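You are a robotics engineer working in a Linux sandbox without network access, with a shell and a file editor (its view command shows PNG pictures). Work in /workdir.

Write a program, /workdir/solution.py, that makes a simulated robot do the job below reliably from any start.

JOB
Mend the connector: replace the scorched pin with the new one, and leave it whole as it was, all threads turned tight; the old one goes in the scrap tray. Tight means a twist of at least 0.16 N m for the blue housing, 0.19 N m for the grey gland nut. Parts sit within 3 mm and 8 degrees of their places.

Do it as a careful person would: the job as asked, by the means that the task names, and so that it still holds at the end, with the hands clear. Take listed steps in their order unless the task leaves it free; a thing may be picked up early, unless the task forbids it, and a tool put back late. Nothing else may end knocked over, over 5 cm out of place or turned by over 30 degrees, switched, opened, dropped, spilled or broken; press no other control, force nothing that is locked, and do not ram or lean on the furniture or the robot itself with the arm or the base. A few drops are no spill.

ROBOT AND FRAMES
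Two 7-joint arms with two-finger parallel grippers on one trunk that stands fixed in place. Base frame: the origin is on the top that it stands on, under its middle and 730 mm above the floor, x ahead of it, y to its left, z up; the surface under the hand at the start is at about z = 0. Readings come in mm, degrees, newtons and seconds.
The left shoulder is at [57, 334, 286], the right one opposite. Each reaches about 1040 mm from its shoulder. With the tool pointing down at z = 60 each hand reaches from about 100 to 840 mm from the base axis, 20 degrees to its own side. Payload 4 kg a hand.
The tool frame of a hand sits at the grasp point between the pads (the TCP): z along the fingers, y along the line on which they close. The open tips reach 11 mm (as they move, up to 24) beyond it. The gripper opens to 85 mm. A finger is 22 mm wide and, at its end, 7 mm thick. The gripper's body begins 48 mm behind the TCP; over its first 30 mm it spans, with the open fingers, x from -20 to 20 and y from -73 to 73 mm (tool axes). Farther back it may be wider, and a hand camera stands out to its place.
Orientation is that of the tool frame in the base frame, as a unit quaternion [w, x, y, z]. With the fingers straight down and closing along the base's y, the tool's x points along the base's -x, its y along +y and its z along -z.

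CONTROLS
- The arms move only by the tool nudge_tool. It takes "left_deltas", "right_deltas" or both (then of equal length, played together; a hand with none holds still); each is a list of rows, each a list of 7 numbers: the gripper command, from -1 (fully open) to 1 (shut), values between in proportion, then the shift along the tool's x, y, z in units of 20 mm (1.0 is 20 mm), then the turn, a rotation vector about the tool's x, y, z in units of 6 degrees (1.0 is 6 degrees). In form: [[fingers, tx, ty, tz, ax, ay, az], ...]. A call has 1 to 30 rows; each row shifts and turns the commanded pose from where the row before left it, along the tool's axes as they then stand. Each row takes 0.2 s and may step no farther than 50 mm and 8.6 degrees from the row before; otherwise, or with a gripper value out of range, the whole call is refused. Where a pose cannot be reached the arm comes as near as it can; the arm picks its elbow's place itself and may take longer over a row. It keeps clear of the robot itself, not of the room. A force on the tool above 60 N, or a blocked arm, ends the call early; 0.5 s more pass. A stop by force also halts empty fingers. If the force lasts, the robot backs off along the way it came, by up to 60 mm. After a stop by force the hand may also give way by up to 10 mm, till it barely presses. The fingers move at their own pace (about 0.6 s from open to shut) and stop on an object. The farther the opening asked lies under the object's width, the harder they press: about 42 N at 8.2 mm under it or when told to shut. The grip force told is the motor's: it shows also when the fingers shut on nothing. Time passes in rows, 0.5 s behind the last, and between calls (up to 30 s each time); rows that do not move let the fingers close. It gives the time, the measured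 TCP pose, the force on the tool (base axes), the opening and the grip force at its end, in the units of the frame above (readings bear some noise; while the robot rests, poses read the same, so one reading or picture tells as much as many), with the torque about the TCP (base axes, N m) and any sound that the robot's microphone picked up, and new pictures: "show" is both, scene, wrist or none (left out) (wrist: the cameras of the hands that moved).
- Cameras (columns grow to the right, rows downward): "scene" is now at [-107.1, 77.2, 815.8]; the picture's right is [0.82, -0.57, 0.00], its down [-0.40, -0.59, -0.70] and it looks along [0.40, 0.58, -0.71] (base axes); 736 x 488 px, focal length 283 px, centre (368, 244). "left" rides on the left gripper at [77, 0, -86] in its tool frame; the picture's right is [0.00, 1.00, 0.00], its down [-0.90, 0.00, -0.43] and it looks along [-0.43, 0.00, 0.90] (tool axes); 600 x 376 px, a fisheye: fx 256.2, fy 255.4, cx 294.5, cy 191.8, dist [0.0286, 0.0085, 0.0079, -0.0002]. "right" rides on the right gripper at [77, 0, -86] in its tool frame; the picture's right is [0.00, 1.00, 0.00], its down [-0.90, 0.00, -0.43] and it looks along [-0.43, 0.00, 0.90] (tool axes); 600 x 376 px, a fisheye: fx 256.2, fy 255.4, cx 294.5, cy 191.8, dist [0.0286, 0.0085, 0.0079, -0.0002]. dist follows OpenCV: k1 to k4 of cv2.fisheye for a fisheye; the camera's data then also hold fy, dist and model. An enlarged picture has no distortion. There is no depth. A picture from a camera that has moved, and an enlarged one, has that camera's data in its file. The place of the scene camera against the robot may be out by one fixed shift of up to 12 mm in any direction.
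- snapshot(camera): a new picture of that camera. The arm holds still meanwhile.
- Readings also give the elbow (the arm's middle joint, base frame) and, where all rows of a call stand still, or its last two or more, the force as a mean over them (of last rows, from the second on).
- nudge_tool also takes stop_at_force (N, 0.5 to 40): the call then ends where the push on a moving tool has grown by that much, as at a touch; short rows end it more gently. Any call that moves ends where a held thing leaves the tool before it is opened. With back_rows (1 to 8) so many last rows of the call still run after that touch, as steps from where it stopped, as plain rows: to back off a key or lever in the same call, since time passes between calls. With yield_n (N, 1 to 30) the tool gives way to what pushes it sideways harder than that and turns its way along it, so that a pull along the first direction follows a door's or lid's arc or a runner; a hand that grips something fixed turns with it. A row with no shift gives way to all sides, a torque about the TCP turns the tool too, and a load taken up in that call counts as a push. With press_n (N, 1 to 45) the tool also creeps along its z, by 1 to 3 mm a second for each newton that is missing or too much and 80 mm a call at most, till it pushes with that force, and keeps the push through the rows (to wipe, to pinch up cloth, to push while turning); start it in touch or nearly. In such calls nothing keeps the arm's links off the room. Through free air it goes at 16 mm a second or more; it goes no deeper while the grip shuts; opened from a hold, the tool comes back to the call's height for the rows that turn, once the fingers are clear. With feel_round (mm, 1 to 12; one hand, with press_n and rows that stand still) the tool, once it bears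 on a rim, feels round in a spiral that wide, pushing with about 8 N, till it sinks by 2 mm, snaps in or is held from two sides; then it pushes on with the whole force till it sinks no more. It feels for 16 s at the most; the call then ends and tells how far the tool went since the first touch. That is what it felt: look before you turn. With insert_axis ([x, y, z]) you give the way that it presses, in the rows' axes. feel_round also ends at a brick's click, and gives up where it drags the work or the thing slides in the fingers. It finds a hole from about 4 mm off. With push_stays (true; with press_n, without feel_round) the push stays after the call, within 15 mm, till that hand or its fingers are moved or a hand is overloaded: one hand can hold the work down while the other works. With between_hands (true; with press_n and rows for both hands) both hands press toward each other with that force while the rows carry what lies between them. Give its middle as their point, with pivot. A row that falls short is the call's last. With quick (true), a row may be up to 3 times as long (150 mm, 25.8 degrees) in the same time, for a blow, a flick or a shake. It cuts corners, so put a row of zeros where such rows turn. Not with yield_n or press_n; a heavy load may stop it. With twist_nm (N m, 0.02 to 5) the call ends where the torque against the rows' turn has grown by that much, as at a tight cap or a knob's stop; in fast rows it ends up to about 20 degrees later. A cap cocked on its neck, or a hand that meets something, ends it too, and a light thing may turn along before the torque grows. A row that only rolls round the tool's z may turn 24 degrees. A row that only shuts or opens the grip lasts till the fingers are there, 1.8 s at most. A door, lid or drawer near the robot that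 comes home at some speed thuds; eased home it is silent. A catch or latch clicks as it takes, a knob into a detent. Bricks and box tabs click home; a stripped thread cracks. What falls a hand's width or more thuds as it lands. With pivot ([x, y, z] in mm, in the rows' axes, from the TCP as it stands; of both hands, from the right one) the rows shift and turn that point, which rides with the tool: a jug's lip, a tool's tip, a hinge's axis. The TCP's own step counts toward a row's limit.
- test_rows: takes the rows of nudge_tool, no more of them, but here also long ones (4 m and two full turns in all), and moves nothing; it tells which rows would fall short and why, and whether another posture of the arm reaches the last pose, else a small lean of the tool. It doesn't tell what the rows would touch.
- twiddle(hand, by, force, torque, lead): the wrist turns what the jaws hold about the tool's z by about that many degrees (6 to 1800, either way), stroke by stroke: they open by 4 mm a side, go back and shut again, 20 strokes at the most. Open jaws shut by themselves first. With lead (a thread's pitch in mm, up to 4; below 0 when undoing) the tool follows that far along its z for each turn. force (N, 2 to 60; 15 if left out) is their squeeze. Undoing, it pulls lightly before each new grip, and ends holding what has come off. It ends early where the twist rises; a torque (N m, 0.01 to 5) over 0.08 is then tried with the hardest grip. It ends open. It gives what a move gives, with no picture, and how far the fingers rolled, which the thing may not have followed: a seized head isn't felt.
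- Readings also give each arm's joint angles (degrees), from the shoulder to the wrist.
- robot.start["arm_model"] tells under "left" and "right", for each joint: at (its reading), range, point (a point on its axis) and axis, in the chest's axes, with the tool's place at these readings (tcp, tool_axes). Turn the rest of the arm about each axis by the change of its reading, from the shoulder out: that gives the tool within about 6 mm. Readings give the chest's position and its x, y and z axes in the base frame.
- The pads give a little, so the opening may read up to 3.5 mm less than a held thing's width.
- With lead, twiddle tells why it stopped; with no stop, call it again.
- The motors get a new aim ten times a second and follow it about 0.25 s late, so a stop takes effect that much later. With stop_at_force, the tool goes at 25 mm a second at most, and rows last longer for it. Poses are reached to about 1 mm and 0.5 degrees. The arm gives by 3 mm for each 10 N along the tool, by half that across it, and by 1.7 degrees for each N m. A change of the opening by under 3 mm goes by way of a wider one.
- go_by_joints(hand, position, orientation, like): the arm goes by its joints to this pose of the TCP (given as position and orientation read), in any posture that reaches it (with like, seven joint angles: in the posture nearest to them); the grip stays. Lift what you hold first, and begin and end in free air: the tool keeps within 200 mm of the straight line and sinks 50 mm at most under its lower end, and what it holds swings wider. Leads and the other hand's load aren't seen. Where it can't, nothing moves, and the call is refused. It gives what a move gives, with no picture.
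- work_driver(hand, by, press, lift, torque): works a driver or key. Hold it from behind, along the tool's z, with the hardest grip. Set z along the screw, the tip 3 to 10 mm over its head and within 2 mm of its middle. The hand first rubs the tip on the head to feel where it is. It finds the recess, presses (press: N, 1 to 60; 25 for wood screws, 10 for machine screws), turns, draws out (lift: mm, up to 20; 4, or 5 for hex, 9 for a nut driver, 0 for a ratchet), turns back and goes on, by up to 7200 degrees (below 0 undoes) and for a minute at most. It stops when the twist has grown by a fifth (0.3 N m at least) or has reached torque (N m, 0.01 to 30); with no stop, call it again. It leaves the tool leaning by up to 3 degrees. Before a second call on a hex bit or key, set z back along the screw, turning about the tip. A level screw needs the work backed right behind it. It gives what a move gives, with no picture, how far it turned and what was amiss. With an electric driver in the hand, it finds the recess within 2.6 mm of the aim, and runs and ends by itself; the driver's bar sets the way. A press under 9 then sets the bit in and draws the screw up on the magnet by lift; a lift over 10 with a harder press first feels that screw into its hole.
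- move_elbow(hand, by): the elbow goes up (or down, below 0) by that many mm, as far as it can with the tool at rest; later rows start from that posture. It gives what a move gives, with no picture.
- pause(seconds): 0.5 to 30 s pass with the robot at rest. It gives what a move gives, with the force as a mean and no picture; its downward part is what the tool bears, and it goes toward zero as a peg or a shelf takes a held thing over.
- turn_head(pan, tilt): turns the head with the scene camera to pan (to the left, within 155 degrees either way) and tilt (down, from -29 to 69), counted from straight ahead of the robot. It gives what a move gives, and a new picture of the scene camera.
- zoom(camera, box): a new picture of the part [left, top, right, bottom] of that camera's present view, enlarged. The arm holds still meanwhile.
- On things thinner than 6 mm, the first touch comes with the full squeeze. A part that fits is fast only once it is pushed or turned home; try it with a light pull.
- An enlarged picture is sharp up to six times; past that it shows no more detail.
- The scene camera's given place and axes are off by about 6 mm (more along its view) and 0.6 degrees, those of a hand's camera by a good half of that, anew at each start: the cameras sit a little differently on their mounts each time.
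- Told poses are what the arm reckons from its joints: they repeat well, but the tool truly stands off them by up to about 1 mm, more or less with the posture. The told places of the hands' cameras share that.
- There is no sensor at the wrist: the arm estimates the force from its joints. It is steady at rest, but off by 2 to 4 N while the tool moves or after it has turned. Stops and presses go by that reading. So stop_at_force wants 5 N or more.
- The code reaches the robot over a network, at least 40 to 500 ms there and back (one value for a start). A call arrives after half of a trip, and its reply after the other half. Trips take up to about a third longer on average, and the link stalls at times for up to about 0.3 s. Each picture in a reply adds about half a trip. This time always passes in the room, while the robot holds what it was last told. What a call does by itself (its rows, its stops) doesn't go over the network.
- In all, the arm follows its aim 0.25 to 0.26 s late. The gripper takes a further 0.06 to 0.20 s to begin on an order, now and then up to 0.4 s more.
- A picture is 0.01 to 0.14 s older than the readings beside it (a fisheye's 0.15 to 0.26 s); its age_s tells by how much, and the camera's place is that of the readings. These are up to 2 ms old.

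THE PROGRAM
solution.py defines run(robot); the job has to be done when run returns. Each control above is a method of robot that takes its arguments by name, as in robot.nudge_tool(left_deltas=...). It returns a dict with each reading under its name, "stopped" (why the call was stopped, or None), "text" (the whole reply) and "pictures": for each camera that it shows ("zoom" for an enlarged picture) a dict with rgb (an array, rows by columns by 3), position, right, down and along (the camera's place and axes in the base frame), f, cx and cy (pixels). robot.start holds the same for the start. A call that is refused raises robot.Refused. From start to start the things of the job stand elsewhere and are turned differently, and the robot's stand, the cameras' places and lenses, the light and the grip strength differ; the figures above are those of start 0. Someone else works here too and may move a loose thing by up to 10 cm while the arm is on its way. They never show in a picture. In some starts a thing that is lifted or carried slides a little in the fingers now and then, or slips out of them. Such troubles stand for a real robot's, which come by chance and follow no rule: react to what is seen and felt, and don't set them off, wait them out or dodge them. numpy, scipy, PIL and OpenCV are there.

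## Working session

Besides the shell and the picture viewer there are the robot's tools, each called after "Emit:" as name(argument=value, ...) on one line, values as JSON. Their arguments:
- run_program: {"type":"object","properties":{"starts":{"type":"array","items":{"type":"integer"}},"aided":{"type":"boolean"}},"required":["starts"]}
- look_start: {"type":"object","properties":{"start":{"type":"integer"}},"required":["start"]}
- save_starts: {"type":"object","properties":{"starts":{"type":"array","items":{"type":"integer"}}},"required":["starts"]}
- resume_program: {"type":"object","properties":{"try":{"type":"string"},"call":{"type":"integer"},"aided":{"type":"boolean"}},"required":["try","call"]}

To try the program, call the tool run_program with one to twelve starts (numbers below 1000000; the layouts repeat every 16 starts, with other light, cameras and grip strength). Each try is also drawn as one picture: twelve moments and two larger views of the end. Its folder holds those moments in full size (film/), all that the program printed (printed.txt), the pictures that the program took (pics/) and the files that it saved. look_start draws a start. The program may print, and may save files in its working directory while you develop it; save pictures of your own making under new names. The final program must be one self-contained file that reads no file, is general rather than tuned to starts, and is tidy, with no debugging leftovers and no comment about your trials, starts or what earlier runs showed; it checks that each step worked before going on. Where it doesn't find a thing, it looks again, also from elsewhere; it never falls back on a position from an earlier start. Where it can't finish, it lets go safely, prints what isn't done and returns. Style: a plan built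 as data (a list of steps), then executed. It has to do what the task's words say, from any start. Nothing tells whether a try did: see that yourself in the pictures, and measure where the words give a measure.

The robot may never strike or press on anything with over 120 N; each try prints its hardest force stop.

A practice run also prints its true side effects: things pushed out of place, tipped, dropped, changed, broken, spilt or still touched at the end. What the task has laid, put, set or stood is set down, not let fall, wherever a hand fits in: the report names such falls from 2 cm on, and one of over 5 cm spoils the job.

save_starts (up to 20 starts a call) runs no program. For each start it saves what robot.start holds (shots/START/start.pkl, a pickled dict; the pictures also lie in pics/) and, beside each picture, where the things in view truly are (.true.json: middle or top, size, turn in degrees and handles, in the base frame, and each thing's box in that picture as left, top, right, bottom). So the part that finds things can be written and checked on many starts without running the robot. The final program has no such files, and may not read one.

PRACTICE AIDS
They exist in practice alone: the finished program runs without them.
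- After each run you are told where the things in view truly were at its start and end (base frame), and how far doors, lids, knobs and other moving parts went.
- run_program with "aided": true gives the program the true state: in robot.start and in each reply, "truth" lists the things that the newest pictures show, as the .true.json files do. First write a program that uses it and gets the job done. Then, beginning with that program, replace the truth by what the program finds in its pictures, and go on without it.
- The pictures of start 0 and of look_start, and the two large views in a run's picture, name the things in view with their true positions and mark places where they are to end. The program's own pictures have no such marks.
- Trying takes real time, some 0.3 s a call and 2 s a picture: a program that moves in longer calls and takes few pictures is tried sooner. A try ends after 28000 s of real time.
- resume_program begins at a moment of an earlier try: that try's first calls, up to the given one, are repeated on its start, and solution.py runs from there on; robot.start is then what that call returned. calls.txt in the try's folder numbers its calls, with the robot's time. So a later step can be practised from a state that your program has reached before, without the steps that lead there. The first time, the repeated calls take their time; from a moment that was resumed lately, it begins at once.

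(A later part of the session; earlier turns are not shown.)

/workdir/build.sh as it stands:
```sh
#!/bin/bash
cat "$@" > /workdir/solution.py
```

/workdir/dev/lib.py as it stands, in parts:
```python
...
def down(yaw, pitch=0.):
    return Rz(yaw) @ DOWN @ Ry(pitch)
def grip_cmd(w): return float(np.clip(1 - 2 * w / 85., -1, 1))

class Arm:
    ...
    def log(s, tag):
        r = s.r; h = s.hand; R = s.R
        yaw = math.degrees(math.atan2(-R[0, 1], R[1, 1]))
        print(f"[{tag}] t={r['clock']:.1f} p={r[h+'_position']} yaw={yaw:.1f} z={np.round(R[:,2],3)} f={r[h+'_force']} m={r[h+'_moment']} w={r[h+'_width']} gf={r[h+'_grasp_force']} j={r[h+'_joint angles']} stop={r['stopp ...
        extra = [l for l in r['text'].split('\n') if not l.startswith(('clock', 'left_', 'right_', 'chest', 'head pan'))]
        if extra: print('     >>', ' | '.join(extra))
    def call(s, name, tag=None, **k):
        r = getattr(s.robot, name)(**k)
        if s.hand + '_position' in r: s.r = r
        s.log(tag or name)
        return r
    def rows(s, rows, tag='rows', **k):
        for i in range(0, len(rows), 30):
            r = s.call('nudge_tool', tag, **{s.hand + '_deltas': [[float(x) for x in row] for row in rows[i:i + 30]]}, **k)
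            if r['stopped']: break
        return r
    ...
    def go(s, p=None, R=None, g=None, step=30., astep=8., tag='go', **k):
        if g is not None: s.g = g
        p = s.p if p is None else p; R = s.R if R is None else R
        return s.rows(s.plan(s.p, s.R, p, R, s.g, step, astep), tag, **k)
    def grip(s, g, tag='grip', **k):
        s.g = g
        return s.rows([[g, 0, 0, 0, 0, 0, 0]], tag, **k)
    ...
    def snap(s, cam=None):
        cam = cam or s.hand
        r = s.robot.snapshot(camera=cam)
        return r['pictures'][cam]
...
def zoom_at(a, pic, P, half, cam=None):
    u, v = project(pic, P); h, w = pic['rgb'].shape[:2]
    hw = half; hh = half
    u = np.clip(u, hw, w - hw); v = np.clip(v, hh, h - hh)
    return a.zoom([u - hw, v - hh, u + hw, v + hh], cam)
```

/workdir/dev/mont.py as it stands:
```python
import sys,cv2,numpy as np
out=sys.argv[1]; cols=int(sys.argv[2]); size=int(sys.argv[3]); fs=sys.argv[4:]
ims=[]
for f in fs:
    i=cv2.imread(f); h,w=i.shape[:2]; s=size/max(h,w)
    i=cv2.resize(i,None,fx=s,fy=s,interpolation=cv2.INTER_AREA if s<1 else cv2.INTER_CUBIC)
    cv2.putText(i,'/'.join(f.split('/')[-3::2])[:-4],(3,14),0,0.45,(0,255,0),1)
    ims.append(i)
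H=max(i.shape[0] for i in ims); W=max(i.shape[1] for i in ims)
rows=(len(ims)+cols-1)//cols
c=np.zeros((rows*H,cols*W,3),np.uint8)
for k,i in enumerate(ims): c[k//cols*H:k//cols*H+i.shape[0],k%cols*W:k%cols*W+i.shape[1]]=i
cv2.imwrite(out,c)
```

View /workdir/tmp/m.png

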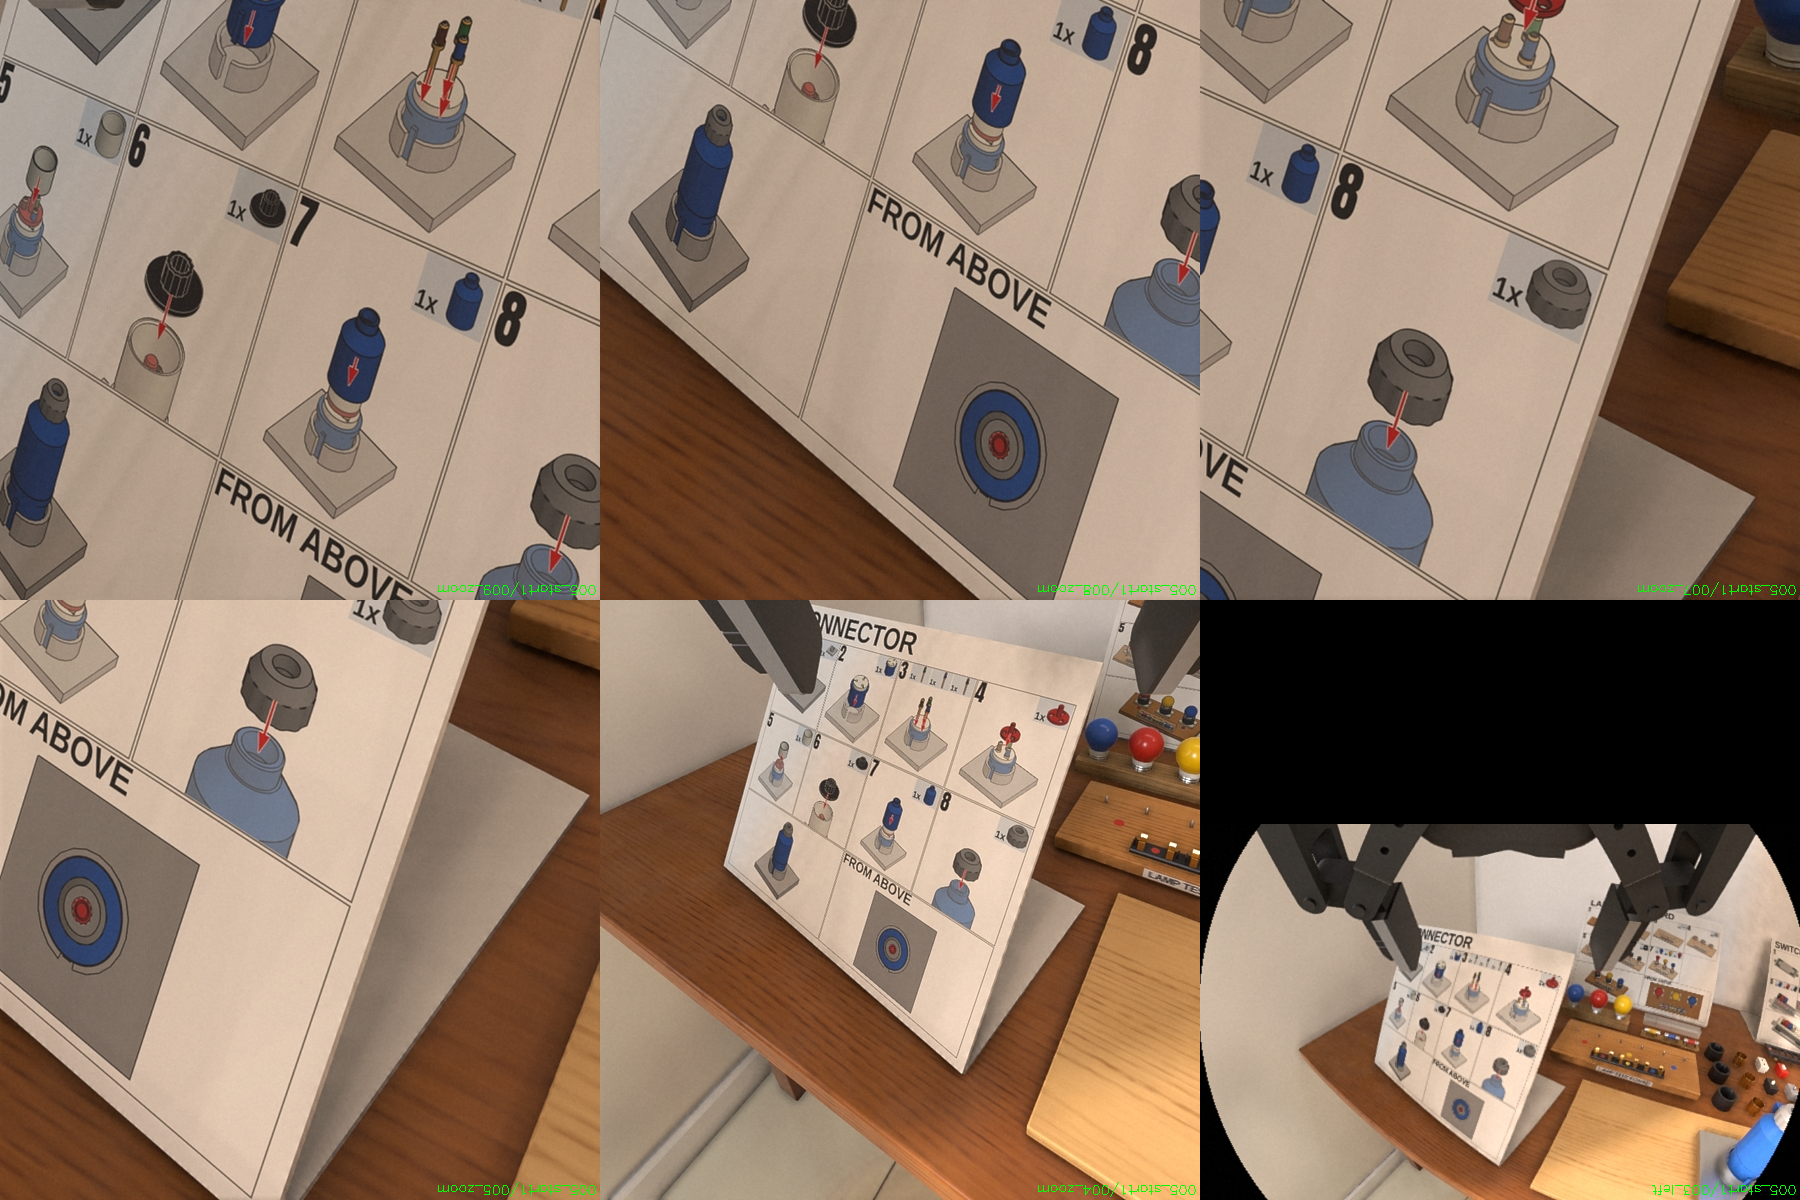

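```bash
cd /workdir; cat > dev/e1.py <<'EOF'
def run(robot):
    a = Arm(robot)
    C = np.array([400., 548, 0])
    U = np.array([1, 1, 0]) / 2**.5; V = np.array([-1, 1, 0]) / 2**.5
    R = down(-135)
    a.go(C + [0, 0, 260], R)
    a.call('pause', seconds=1)
    a.rows([[-1, 0, 0, 0, 0, 0, 0]], 'zero')
    for i in range(3): a.go(C + [0, 0, 260], R)
    for i in range(4): a.rows([[-1, 0.015, 0, 0, 0, 0, 0]], 'x.3')
    for i in range(4): a.rows([[-1, 0, 0.015, 0, 0, 0, 0]], 'y.3')
    for i in range(4): a.rows([[-1, 0, -0.015, 0, 0, 0, 0]], '-y.3')
    for i in range(3): a.rows([[-1, 0, 0, 0.015, 0, 0, 0]], 'z.3')
    a.go(C + [0, 0, 159], R, g=grip_cmd(55))
    a.go(C + [0, 0, 159], R)
    pic = a.snap()
    zoom_at(a, pic, C + [0, 0, 150], 100)
    a.grip(1)
    pic = a.snap()
    zoom_at(a, pic, C + [0, 0, 150], 100)
    a.call('twiddle', hand='left', by=-1080, force=30, torque=0.6, lead=-2)
    pic = a.snap()
    zoom_at(a, pic, C + [0, 0, 150], 100)
EOF
./build.sh dev/lib.py dev/e1.py
```

```text
(no output)
```

Emit:
run_program(starts=[1], aided=true)

```text
start 1: the program ran to its end; ended at 84 s after 31 calls; force stops 0; side effects: sp nut is still touched; picture: runs/006_start1/film.png
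truly, at the start (base frame, mm): new pin middle [354.0, 424.0, 43.0], turned -135.0 degrees; black cord clamp middle [400.0, 548.0, 119.0], turned -135.0 degrees; blue shroud middle [399.0, 548.0, 49.0], turned -135.0 degrees; blue housing middle [400.0, 548.0, 105.0], turned -135.0 degrees; grey gland nut middle [400.0, 548.0, 143.0], turned -135.0 degrees; scrap top [251.0, 470.0, 14.0], turned -135.0 degrees; steel holder middle [400.0, 548.0, 28.0], turned -135.0 degrees; repair work board middle [400.0, 548.0, 20.0], turned -135.0 degrees; scrap tray middle [251.0, 470.0, 21.0], turned -135.0 degrees; black skirt ring middle [509.0, 431.0, 14.0], turned -135.0 degrees; brass lamp shell middle [460.0, 382.0, 13.0], turned -135.0 degrees; blue switch module middle [417.0, 332.0, 13.0], turned -135.0 degrees; switch bar leaflet middle [513.0, -103.0, 133.0], turned -135.0 degrees; grey back box middle [346.0, 64.0, 13.0], turned -135.0 degrees; white outlet module middle [375.0, 290.0, 11.0], turned -135.0 degrees; black skirt ring middle [562.0, 378.0, 14.0], turned -135.0 degrees
truly, at the end (base frame, mm): new pin middle [354.0, 424.0, 43.0], turned -135.0 degrees; blue shroud middle [399.0, 548.0, 49.0], turned -135.0 degrees; blue housing middle [400.0, 548.0, 116.0], turned -105.0 degrees; grey gland nut middle [400.0, 547.0, 154.0], turned -105.0 degrees; scrap top [251.0, 470.0, 14.0], turned -135.0 degrees; steel holder middle [400.0, 548.0, 28.0], turned -135.0 degrees; repair work board middle [400.0, 548.0, 20.0], turned -135.0 degrees; black skirt ring middle [509.0, 431.0, 14.0], turned -135.0 degrees; scrap tray middle [251.0, 470.0, 21.0], turned -135.0 degrees; brass lamp shell middle [460.0, 382.0, 13.0], turned -135.0 degrees; blue switch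 module middle [417.0, 332.0, 13.0], turned -135.0 degrees; black skirt ring middle [562.0, 378.0, 14.0], turned -135.0 degrees; brass lamp shell middle [513.0, 329.0, 13.0], turned -135.0 degrees; white outlet module middle [375.0, 290.0, 11.0], turned -135.0 degrees; black pilot module middle [470.0, 279.0, 14.0], turned -135.0 degrees; wooden lamp base middle [690.0, 541.0, 17.0], turned -135.0 degrees
, 67.7, -7.5] stop=None
     >> left joints allow a turn about the tool's z of: [250.0, -230.0]
[-y.3] t=17.1 p=[400.9, 548.0, 260.0] yaw=-135.0 z=[-0.001 -0.003 -1.   ] f=[-2.8, -2.7, -2.1] m=[0.52, -0.99, -0.17] w=85.2 gf=0.0 j=[-21.3, 15.9, 15.1, 97.1, -4.6, 67.7, -7.5] stop=None
     >> left joints allow a turn about the tool's z of: [250.0, -230.0]
[-y.3] t=17.9 p=[400.0, 548.7, 259.9] yaw=-135.0 z=[-0.001 -0.003 -1.   ] f=[-2.2, -3.7, -2.5] m=[0.6, -0.77, -0.11] w=85.2 gf=0.2 j=[-21.3, 15.8, 15.2, 97.2, -4.6, 67.7, -7.4] stop=None
     >> left joints allow a turn about the tool's z of: [250.0, -230.0]
[z.3] t=18.6 p=[400.1, 548.6, 259.9] yaw=-135.0 z=[-0.001 -0.003 -1.   ] f=[-2.2, -3.0, -2.7] m=[0.56, -0.74, -0.1] w=85.2 gf=0.1 j=[-21.3, 15.9, 15.2, 97.2, -4.6, 67.7, -7.4] stop=None
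     >> left joints allow a turn about the tool's z of: [250.0, -230.0]
[z.3] t=19.4 p=[400.0, 548.7, 258.8] yaw=-135.0 z=[-0.001 -0.003 -1.   ] f=[-1.2, -3.3, -2.4] m=[0.54, -0.52, -0.14] w=85.2 gf=0.1 j=[-21.3, 15.9, 15.2, 97.3, -4.6, 67.5, -7.4] stop=None
     >> left joints allow a turn about the tool's z of: [250.0, -230.0]
[z.3] t=20.1 p=[400.0, 548.7, 258.9] yaw=-135.0 z=[-0.001 -0.003 -1.   ] f=[-1.2, -3.2, -1.9] m=[0.5, -0.56, -0.07] w=85.2 gf=0.0 j=[-21.3, 15.9, 15.2, 97.3, -4.6, 67.5, -7.4] stop=None
     >> left joints allow a turn about the tool's z of: [250.0, -230.0]
[go] t=21.5 p=[400.4, 548.5, 158.6] yaw=-134.8 z=[-0.001  0.002 -1.   ] f=[-1.7, -2.3, -0.5] m=[0.41, -0.72, -0.12] w=55.2 gf=0.0 j=[-22.4, 23.3, 14.1, 107.7, -7.1, 49.9, -5.1] stop=None
     >> left joints allow a turn about the tool's z of: [250.0, -230.0]
[go] t=22.3 p=[400.0, 547.5, 159.1] yaw=-135.0 z=[ 0.001  0.003 -1.   ] f=[-2.4, -1.7, -0.2] m=[0.42, -0.69, -0.08] w=55.2 gf=0.0 j=[-22.2, 23.1, 14.1, 108.0, -7.0, 49.7, -5.2] stop=None
     >> left joints allow a turn about the tool's z of: [250.0, -230.0]
[grip] t=24.2 p=[399.9, 547.7, 159.2] yaw=-134.8 z=[ 0.001  0.003 -1.   ] f=[-2.4, -1.7, 0.3] m=[0.42, -0.79, -0.09] w=34.8 gf=35.7 j=[-22.3, 23.1, 14.1, 108.0, -7.0, 49.7, -5.2] stop=None
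     >> left joints allow a turn about the tool's z of: [250.0, -230.0]
[twiddle] t=83.9 p=[400.2, 547.3, 170.8] yaw=74.8 z=[-0.007 -0.    -1.   ] f=[3.0, -0.1, -0.5] m=[-0.2, 0.73, -0.18] w=34.8 gf=35.5 j=[17.2, 46.9, 85.3, 107.8, -48.6, 74.6, -172.0] stop=it has come off its thread and is still held
     >> fingers rolled: -750.0 | strokes: 5 | stopped: it has come off its thread and is still held
```

```bash
cd /workdir; grep -v '>> left joints' runs/006_start1/printed.txt | cut -c1-150; python3 dev/mont.py tmp/m.png 3 600 runs/006_start1/pics/0[1-9]*.png; cat runs/006_start1/calls.txt | tail -9
```

```text
[go] t=4.0 p=[399.7, 547.7, 259.0] yaw=-135.1 z=[-0.001 -0.003 -1.   ] f=[-3.1, -3.8, -1.0] m=[0.62, -0.87, -0.13] w=85.2 gf=0.1 j=[-21.3, 15.8, 15.1,
[pause] t=5.6 p=[399.7, 547.7, 259.3] yaw=-134.9 z=[-0.001 -0.003 -1.   ] f=[-2.8, -3.8, -0.2] m=[0.66, -0.89, -0.14] w=85.2 gf=0.0 j=[-21.3, 15.8, 15
[zero] t=6.3 p=[399.7, 547.7, 259.2] yaw=-134.9 z=[-0.001 -0.003 -1.   ] f=[-3.0, -4.1, 0.0] m=[0.69, -0.88, -0.16] w=85.2 gf=0.1 j=[-21.3, 15.8, 15.1
[go] t=7.1 p=[399.7, 547.8, 260.3] yaw=-134.9 z=[ 0.002  0.005 -1.   ] f=[-2.3, -3.6, -1.8] m=[0.63, -0.88, -0.21] w=85.2 gf=0.0 j=[-21.0, 15.4, 15.2,
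[go] t=7.9 p=[401.0, 548.4, 260.0] yaw=-135.4 z=[-0.001 -0.003 -1.   ] f=[-2.6, -1.4, -1.9] m=[0.23, -0.96, -0.08] w=85.2 gf=0.1 j=[-21.3, 15.9, 15.0,
[go] t=8.6 p=[399.7, 547.6, 260.3] yaw=-135.0 z=[-0.001 -0.003 -1.   ] f=[-2.0, -3.1, -0.5] m=[0.47, -0.67, -0.2] w=85.2 gf=0.1 j=[-21.3, 15.7, 15.2, 
[x.3] t=9.4 p=[399.7, 547.7, 260.2] yaw=-135.0 z=[-0.001 -0.003 -1.   ] f=[-2.1, -2.9, -0.8] m=[0.48, -0.71, -0.23] w=85.2 gf=0.0 j=[-21.3, 15.7, 15.1
[x.3] t=10.2 p=[400.1, 548.7, 260.1] yaw=-135.0 z=[-0.001 -0.003 -1.   ] f=[-2.1, -3.2, -1.5] m=[0.64, -0.81, -0.23] w=85.2 gf=0.1 j=[-21.3, 15.9, 15.
[x.3] t=10.9 p=[400.1, 548.7, 260.1] yaw=-135.0 z=[-0.001 -0.003 -1.   ] f=[-1.9, -2.9, -2.0] m=[0.6, -0.77, -0.22] w=85.2 gf=0.1 j=[-21.3, 15.9, 15.2
[x.3] t=11.7 p=[400.1, 548.6, 260.1] yaw=-135.0 z=[-0.001 -0.003 -1.   ] f=[-2.1, -3.2, -2.2] m=[0.62, -0.78, -0.21] w=85.2 gf=0.2 j=[-21.3, 15.9, 15.
[y.3] t=12.5 p=[400.1, 548.7, 260.1] yaw=-135.0 z=[-0.001 -0.003 -1.   ] f=[-2.3, -3.2, -2.4] m=[0.64, -0.86, -0.23] w=85.2 gf=0.1 j=[-21.3, 15.9, 15.
[y.3] t=13.2 p=[401.0, 547.9, 260.0] yaw=-135.0 z=[-0.001 -0.003 -1.   ] f=[-3.8, -2.9, -2.0] m=[0.47, -1.1, -0.18] w=85.2 gf=0.1 j=[-21.2, 15.9, 15.1
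[y.3] t=14.0 p=[400.9, 548.0, 259.9] yaw=-135.0 z=[-0.001 -0.003 -1.   ] f=[-3.4, -3.3, -1.6] m=[0.56, -1.1, -0.19] w=85.2 gf=0.1 j=[-21.3, 15.9, 15.1
[y.3] t=14.8 p=[400.9, 548.0, 260.0] yaw=-135.0 z=[-0.001 -0.003 -1.   ] f=[-3.2, -3.2, -1.7] m=[0.6, -1.09, -0.19] w=85.2 gf=0.0 j=[-21.3, 15.9, 15.1
[-y.3] t=15.5 p=[400.9, 548.0, 260.0] yaw=-135.0 z=[-0.001 -0.003 -1.   ] f=[-3.4, -2.7, -1.7] m=[0.52, -1.12, -0.24] w=85.2 gf=0.0 j=[-21.3, 15.9, 15
[-y.3] t=16.3 p=[400.9, 548.0, 260.0] yaw=-135.0 z=[-0.001 -0.003 -1.   ] f=[-3.2, -2.7, -1.6] m=[0.51, -1.09, -0.22] w=85.2 gf=0.0 j=[-21.3, 15.9, 15
[-y.3] t=17.1 p=[400.9, 548.0, 260.0] yaw=-135.0 z=[-0.001 -0.003 -1.   ] f=[-2.8, -2.7, -2.1] m=[0.52, -0.99, -0.17] w=85.2 gf=0.0 j=[-21.3, 15.9, 15
[-y.3] t=17.9 p=[400.0, 548.7, 259.9] yaw=-135.0 z=[-0.001 -0.003 -1.   ] f=[-2.2, -3.7, -2.5] m=[0.6, -0.77, -0.11] w=85.2 gf=0.2 j=[-21.3, 15.8, 15.
[z.3] t=18.6 p=[400.1, 548.6, 259.9] yaw=-135.0 z=[-0.001 -0.003 -1.   ] f=[-2.2, -3.0, -2.7] m=[0.56, -0.74, -0.1] w=85.2 gf=0.1 j=[-21.3, 15.9, 15.2
[z.3] t=19.4 p=[400.0, 548.7, 258.8] yaw=-135.0 z=[-0.001 -0.003 -1.   ] f=[-1.2, -3.3, -2.4] m=[0.54, -0.52, -0.14] w=85.2 gf=0.1 j=[-21.3, 15.9, 15.
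[z.3] t=20.1 p=[400.0, 548.7, 258.9] yaw=-135.0 z=[-0.001 -0.003 -1.   ] f=[-1.2, -3.2, -1.9] m=[0.5, -0.56, -0.07] w=85.2 gf=0.0 j=[-21.3, 15.9, 15.2
[go] t=21.5 p=[400.4, 548.5, 158.6] yaw=-134.8 z=[-0.001  0.002 -1.   ] f=[-1.7, -2.3, -0.5] m=[0.41, -0.72, -0.12] w=55.2 gf=0.0 j=[-22.4, 23.3, 14.1
[go] t=22.3 p=[400.0, 547.5, 159.1] yaw=-135.0 z=[ 0.001  0.003 -1.   ] f=[-2.4, -1.7, -0.2] m=[0.42, -0.69, -0.08] w=55.2 gf=0.0 j=[-22.2, 23.1, 14.1
[grip] t=24.2 p=[399.9, 547.7, 159.2] yaw=-134.8 z=[ 0.001  0.003 -1.   ] f=[-2.4, -1.7, 0.3] m=[0.42, -0.79, -0.09] w=34.8 gf=35.7 j=[-22.3, 23.1, 14
[twiddle] t=83.9 p=[400.2, 547.3, 170.8] yaw=74.8 z=[-0.007 -0.    -1.   ] f=[3.0, -0.1, -0.5] m=[-0.2, 0.73, -0.18] w=34.8 gf=35.5 j=[17.2, 46.9, 85.
     >> fingers rolled: -750.0 | strokes: 5 | stopped: it has come off its thread and is still held
23 22.3 s nudge_tool
24 22.4 s snapshot
25 22.5 s zoom
26 24.2 s nudge_tool
27 24.2 s snapshot
28 24.4 s zoom
29 83.9 s twiddle
30 84.0 s snapshot
31 84.1 s zoom
```

View /workdir/tmp/m.png

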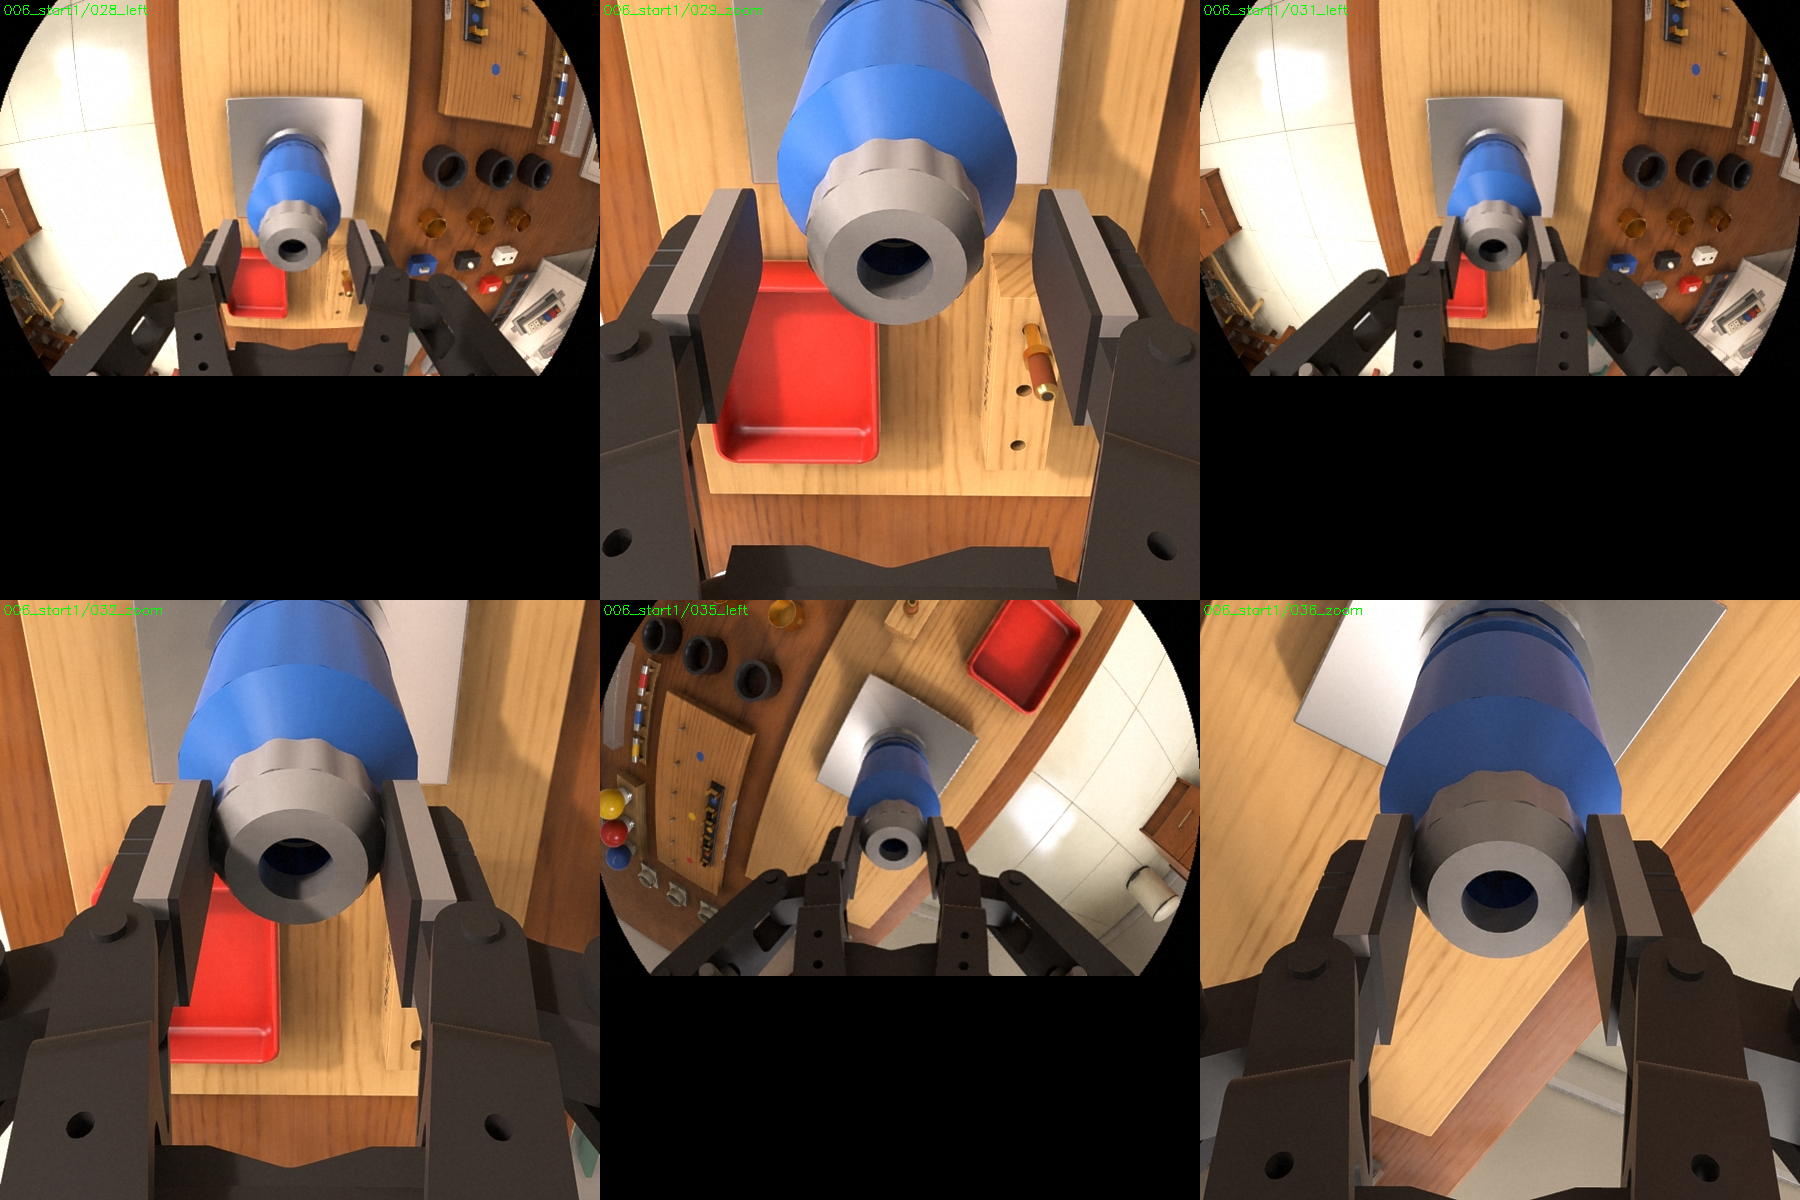

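```bash
cd /workdir; python3 - <<'EOF'
import re
s=open('dev/lib.py').read()
s=s.replace("""if not l.startswith(('clock', 'left_', 'right_', 'chest', 'head pan'))]""","""if not l.startswith(('clock', 'left_', 'right_', 'chest', 'head pan', 'left joints allow', 'right joints allow'))]""")
s=s.replace("""z={np.round(R[:,2],3)} f=""","""tilt={np.round(np.degrees(R[:2,2]),1)} f=""")
s=s.replace(""" j={r[h+'_joint angles']} stop={r['stopped']}")""",""" j7={r[h+'_joint angles'][6]}" + (f" STOP={r['stopped']}" if r['stopped'] else ''))""")
s+='''
U = np.array([1, 1, 0]) / 2**.5; V = np.array([-1, 1, 0]) / 2**.5
def truth(r, keys=('pin', 'housing', 'gland', 'clamp', 'sleeve', 'retain', 'red', 'white', 'shroud')):
    for t in r.get('truth', []) or []:
        if any(k in t['name'] for k in keys) and np.hypot(t['centre'][0] - 400, t['centre'][1] - 548) < 400 and 'module' not in t['name']:
            print('   T', {k: v for k, v in t.items() if k != 'box'})
'''
open('dev/lib.py','w').write(s)
EOF
cat > dev/e1.py <<'EOF'
def run(robot):
    a = Arm(robot)
    C = np.array([400., 548, 0])
    a.go(a.p + [0, 0, 80], step=8)
    a.go(a.p, down(-45))
    a.go(a.p, down(-135))
    P = C + U * 220 - V * 50
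    a.go(P + [0, 0, 250])
    a.go(P + [0, 0, 115])
    a.go(P + [0, 0, 95], step=2, stop_at_force=8)
    a.grip(grip_cmd(60))
    a.go(a.p + [0, 0, 90])
    a.go(C + [0, 0, 200], down(-135))
    a.go(C + [0, 0, 160], down(-135))
    r = robot.snapshot(camera='left'); truth(r); pic = r['pictures']['left']
    zoom_at(a, pic, C + [0, 0, 100], 70)
    a.go(C + V * 120 + [0, 0, 200], down(-45))
    a.go(C + V * 80 + [0, 0, 120], down(-45, -55))
    r = robot.snapshot(camera='left'); truth(r); pic = r['pictures']['left']
    zoom_at(a, pic, C + [0, 0, 85], 80)
EOF
./build.sh dev/lib.py dev/e1.py
```

```text
(no output)
```

Emit:
resume_program(try="006_start1", call=29, aided=true)

```text
start 1: the program ran to its end; ended at 111 s after 16 calls; force stops 0; side effects: none; picture: runs/007_start1/film.png
truly, at the start (base frame, mm): new pin middle [354.0, 424.0, 43.0], turned -135.0 degrees; black cord clamp middle [400.0, 548.0, 119.0], turned -135.0 degrees; blue shroud middle [399.0, 548.0, 49.0], turned -135.0 degrees; blue housing middle [400.0, 548.0, 105.0], turned -135.0 degrees; grey gland nut middle [400.0, 548.0, 143.0], turned -135.0 degrees; scrap top [251.0, 470.0, 14.0], turned -135.0 degrees; steel holder middle [400.0, 548.0, 28.0], turned -135.0 degrees; repair work board middle [400.0, 548.0, 20.0], turned -135.0 degrees; scrap tray middle [251.0, 470.0, 21.0], turned -135.0 degrees; black skirt ring middle [509.0, 431.0, 14.0], turned -135.0 degrees; brass lamp shell middle [460.0, 382.0, 13.0], turned -135.0 degrees; blue switch module middle [417.0, 332.0, 13.0], turned -135.0 degrees; switch bar leaflet middle [513.0, -103.0, 133.0], turned -135.0 degrees; grey back box middle [346.0, 64.0, 13.0], turned -135.0 degrees;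 white outlet module middle [375.0, 290.0, 11.0], turned -135.0 degrees; black skirt ring middle [562.0, 378.0, 14.0], turned -135.0 degrees
truly, at the end (base frame, mm): new pin middle [354.0, 424.0, 43.0], turned -135.0 degrees; blue pin middle [387.0, 544.0, 63.0], turned -135.0 degrees; red pin keeper middle [400.0, 548.0, 92.0], turned -135.0 degrees; white liner middle [400.0, 548.0, 98.0], turned -135.0 degrees; black cord clamp middle [400.0, 548.0, 119.0], turned -135.0 degrees; blue shroud middle [399.0, 548.0, 49.0], turned -135.0 degrees; blue housing middle [588.0, 667.0, 49.0], turned 45.0 degrees; grey gland nut middle [588.0, 667.0, 87.0], turned 45.0 degrees; scorched pin middle [403.0, 560.0, 63.0], turned -135.0 degrees; scrap top [251.0, 470.0, 14.0], turned -135.0 degrees; steel holder middle [400.0, 548.0, 28.0], turned -135.0 degrees; repair work board middle [400.0, 548.0, 20.0], turned -135.0 degrees; scrap tray middle [251.0, 470.0, 21.0], turned -135.0 degrees; black skirt ring middle [509.0, 431.0, 14.0], turned -135.0 degrees; brass lamp shell middle [460.0, 382.0, 13.0], turned -135.0 degrees; blue switch module middle [417.0, 332.0, 13.0], turned -135.0 degrees
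ze': [12.0, 12.0, 62.0], 'yaw': -135.0, 'tilt': 0, 'foot_top_z': [12.0, 74.0]}
   T {'name': 'red pin keeper', 'centre': [400.0, 548.0, 92.0], 'size': [41.0, 40.0, 27.0], 'yaw': -135.0, 'tilt': 0, 'foot_top_z': [78.0, 105.0]}
   T {'name': 'white liner', 'centre': [400.0, 548.0, 98.0], 'size': [42.0, 42.0, 30.0], 'yaw': -135.0, 'tilt': 0, 'foot_top_z': [83.0, 113.0]}
   T {'name': 'black cord clamp', 'centre': [400.0, 548.0, 119.0], 'size': [42.0, 42.0, 19.0], 'yaw': -135.0, 'tilt': 0, 'foot_top_z': [109.0, 128.0]}
   T {'name': 'blue shroud', 'centre': [399.0, 548.0, 49.0], 'size': [56.0, 57.0, 50.0], 'yaw': -135.0, 'tilt': 0, 'foot_top_z': [24.0, 74.0]}
   T {'name': 'blue housing', 'centre': [588.0, 667.0, 49.0], 'size': [55.0, 55.0, 78.0], 'yaw': 45.0, 'tilt': 0, 'foot_top_z': [10.0, 88.0]}
   T {'name': 'grey gland nut', 'centre': [588.0, 667.0, 87.0], 'size': [35.0, 35.0, 19.0], 'yaw': 45.0, 'tilt': 0, 'foot_top_z': [77.0, 96.0]}
[go] t=108.6 p=[315.4, 632.8, 200.8] yaw=-45.0 tilt=[0.1 0.3] f=[3.4, 0.2, -0.1] m=[0.03, 0.98, 0.04] w=60.0 gf=0.1 j7=-50.3
[go] t=110.6 p=[343.1, 603.9, 120.4] yaw=-44.8 tilt=[ 33.2 -33. ] f=[3.2, 0.0, -1.6] m=[-0.07, 0.44, -0.09] w=60.0 gf=0.0 j7=-10.9
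   T {'name': 'new pin', 'centre': [354.0, 424.0, 43.0], 'size': [12.0, 12.0, 62.0], 'yaw': -135.0, 'tilt': 0, 'foot_top_z': [12.0, 74.0]}
   T {'name': 'blue pin', 'centre': [387.0, 544.0, 63.0], 'size': [12.0, 12.0, 62.0], 'yaw': -135.0, 'tilt': 0, 'foot_top_z': [32.0, 94.0]}
   T {'name': 'red pin keeper', 'centre': [400.0, 548.0, 92.0], 'size': [41.0, 40.0, 27.0], 'yaw': -135.0, 'tilt': 0, 'foot_top_z': [78.0, 105.0]}
   T {'name': 'white liner', 'centre': [400.0, 548.0, 98.0], 'size': [42.0, 42.0, 30.0], 'yaw': -135.0, 'tilt': 0, 'foot_top_z': [83.0, 113.0]}
   T {'name': 'black cord clamp', 'centre': [400.0, 548.0, 119.0], 'size': [42.0, 42.0, 19.0], 'yaw': -135.0, 'tilt': 0, 'foot_top_z': [109.0, 128.0]}
   T {'name': 'blue shroud', 'centre': [399.0, 548.0, 49.0], 'size': [56.0, 57.0, 50.0], 'yaw': -135.0, 'tilt': 0, 'foot_top_z': [24.0, 74.0]}
   T {'name': 'blue housing', 'centre': [588.0, 667.0, 49.0], 'size': [55.0, 55.0, 78.0], 'yaw': 45.0, 'tilt': 0, 'foot_top_z': [10.0, 88.0]}
   T {'name': 'grey gland nut', 'centre': [588.0, 667.0, 87.0], 'size': [35.0, 35.0, 19.0], 'yaw': 45.0, 'tilt': 0, 'foot_top_z': [77.0, 96.0]}
   T {'name': 'scorched pin', 'centre': [403.0, 560.0, 63.0], 'size': [12.0, 12.0, 62.0], 'yaw': -135.0, 'tilt': 0, 'foot_top_z': [32.0, 94.0]}
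```

```bash
cd /workdir; grep -v '   T ' runs/007_start1/printed.txt | cut -c1-190; ls runs/007_start1/pics/*.png; python3 dev/mont.py tmp/m.png 2 700 $(ls runs/007_start1/pics/*.png | tail -4)
```

```text
[go] t=86.5 p=[399.5, 547.6, 252.0] yaw=74.8 tilt=[-0.4  0.1] f=[2.2, 1.4, -1.0] m=[-0.26, 0.59, -0.37] w=34.8 gf=36.2 j7=-170.3
[go] t=90.1 p=[399.6, 547.6, 251.6] yaw=-44.7 tilt=[ 0.3 -0.1] f=[-0.7, -0.9, -2.0] m=[0.1, -0.22, -0.24] w=34.8 gf=35.6 j7=-73.9
[go] t=93.1 p=[399.8, 547.5, 251.8] yaw=-135.0 tilt=[-0.2 -0.1] f=[-1.7, -2.8, -2.9] m=[0.55, -0.64, -0.08] w=34.8 gf=35.9 j7=3.4
[go] t=95.4 p=[591.4, 668.1, 249.1] yaw=-135.1 tilt=[-0.3 -0.1] f=[-2.9, -2.2, -2.5] m=[0.42, -0.94, -0.05] w=34.8 gf=35.8 j7=0.3
[go] t=97.0 p=[595.0, 670.4, 125.7] yaw=-135.2 tilt=[0.6 0.4] f=[-2.2, -0.6, 2.6] m=[0.27, -0.85, -0.35] w=34.8 gf=35.6 j7=5.2
[go] t=99.8 p=[589.0, 667.3, 104.1] yaw=-135.1 tilt=[0.1 0. ] f=[2.5, -2.2, -0.1] m=[0.36, 0.45, -0.06] w=34.8 gf=35.3 j7=6.1 STOP=stopped in row 11 (left hand): the force on the tool change
     >> stopped in row 11 (left hand): the force on the tool changed by as much as was asked; the commanded pose now lies on the row's line, as far along as the tool got
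[grip] t=100.9 p=[589.0, 667.3, 104.0] yaw=-135.1 tilt=[0.1 0. ] f=[3.1, -2.2, -0.6] m=[0.37, 0.48, 0.02] w=60.0 gf=0.1 j7=6.1
[go] t=102.3 p=[588.9, 668.3, 194.2] yaw=-135.1 tilt=[-0.1 -0. ] f=[2.6, -1.4, -2.0] m=[0.34, 0.41, -0.05] w=60.0 gf=0.0 j7=2.8
[go] t=104.4 p=[400.9, 547.4, 200.4] yaw=-135.1 tilt=[0.1 0. ] f=[1.4, -1.3, -0.5] m=[0.28, 0.29, -0.01] w=60.0 gf=0.0 j7=7.4
[go] t=105.4 p=[399.9, 548.7, 159.4] yaw=-135.1 tilt=[-0.2 -0.2] f=[0.8, -0.8, 0.6] m=[0.22, 0.09, 0.08] w=60.0 gf=0.1 j7=10.5
[go] t=108.6 p=[315.4, 632.8, 200.8] yaw=-45.0 tilt=[0.1 0.3] f=[3.4, 0.2, -0.1] m=[0.03, 0.98, 0.04] w=60.0 gf=0.1 j7=-50.3
[go] t=110.6 p=[343.1, 603.9, 120.4] yaw=-44.8 tilt=[ 33.2 -33. ] f=[3.2, 0.0, -1.6] m=[-0.07, 0.44, -0.09] w=60.0 gf=0.0 j7=-10.9
runs/007_start1/pics/049_left.png
runs/007_start1/pics/050_zoom.png
runs/007_start1/pics/054_left.png
runs/007_start1/pics/055_zoom.png
```

View /workdir/tmp/m.png

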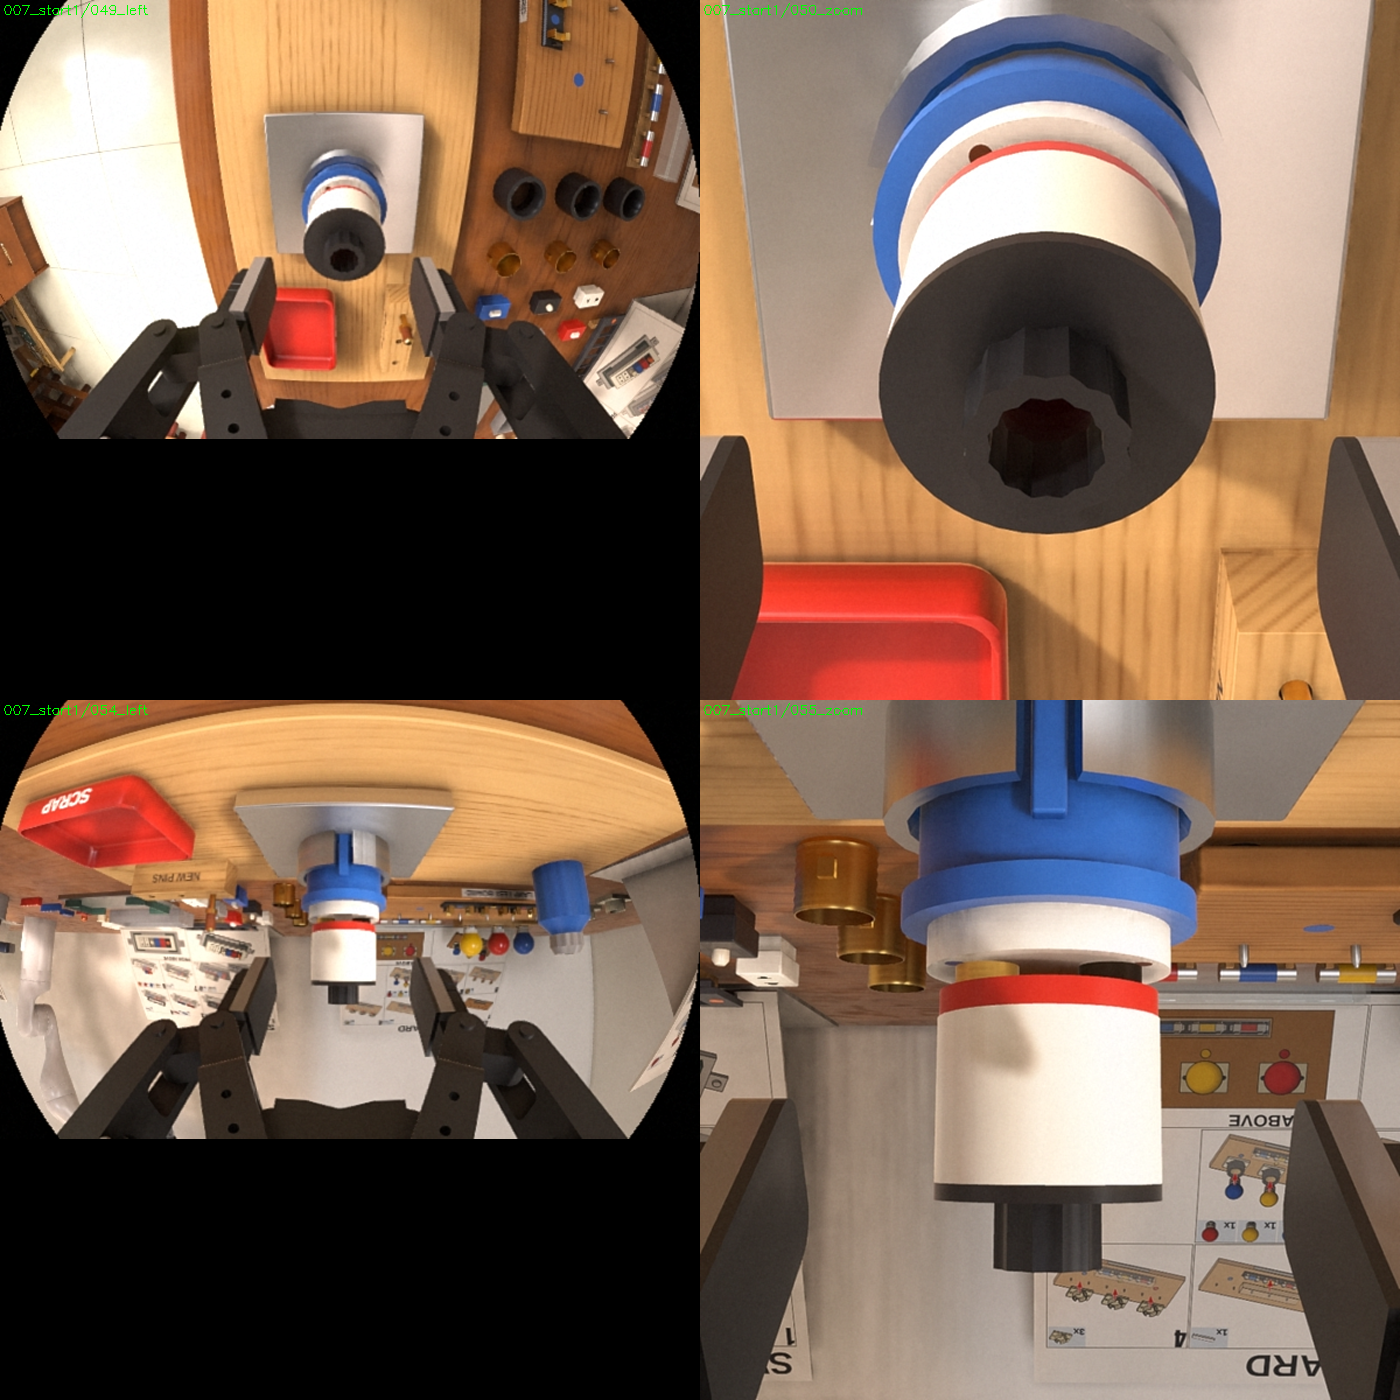

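```bash
cd /workdir; cat > dev/e1.py <<'EOF'
def run(robot):
    a = Arm(robot)
    C = np.array([400., 548, 0])
    a.go(C + V * 120 + [0, 0, 200], down(-45), step=15)
    a.go(C + [0, 0, 200], down(-135), step=15)
    a.call('pause', seconds=1)
    rng = np.random.default_rng(0)
    R = down(-135); cum = np.zeros(3); p0 = a.p
    def mv(d, tag, extra=0):
        nonlocal cum
        d = np.array(d, float); cum = cum + d
        r = robot.nudge_tool(left_deltas=[[a.g, *(R.T @ d / 20), 0, 0, 0]] + [[a.g, 0, 0, 0, 0, 0, 0]] * extra); a.r = r
        Rm = a.R
        print(tag, np.round(cum, 2), 'err', np.round(a.p - p0 - cum, 2), np.round(Rot.from_matrix(R.T @ Rm).as_rotvec(degrees=True), 2), r['left_joint angles'], r['left_force'])
    for i in range(14): mv([0.25, 0, 0], 'x')
    for i in range(14): mv([-0.25, 0, 0], '-x')
    for i in range(12): mv([0, 0.25, 0], 'y')
    for i in range(12): mv([0, -0.25, 0], '-y')
    for i in range(10): mv([0, 0, -0.25], '-z')
    for i in range(8):
        d = rng.normal(size=3) * 3
        mv(d, 'out'); mv(-d, 'back'); mv([0, 0, 0], 'rest', 3)
EOF
./build.sh dev/lib.py dev/e1.py
```

```text
(no output)
```

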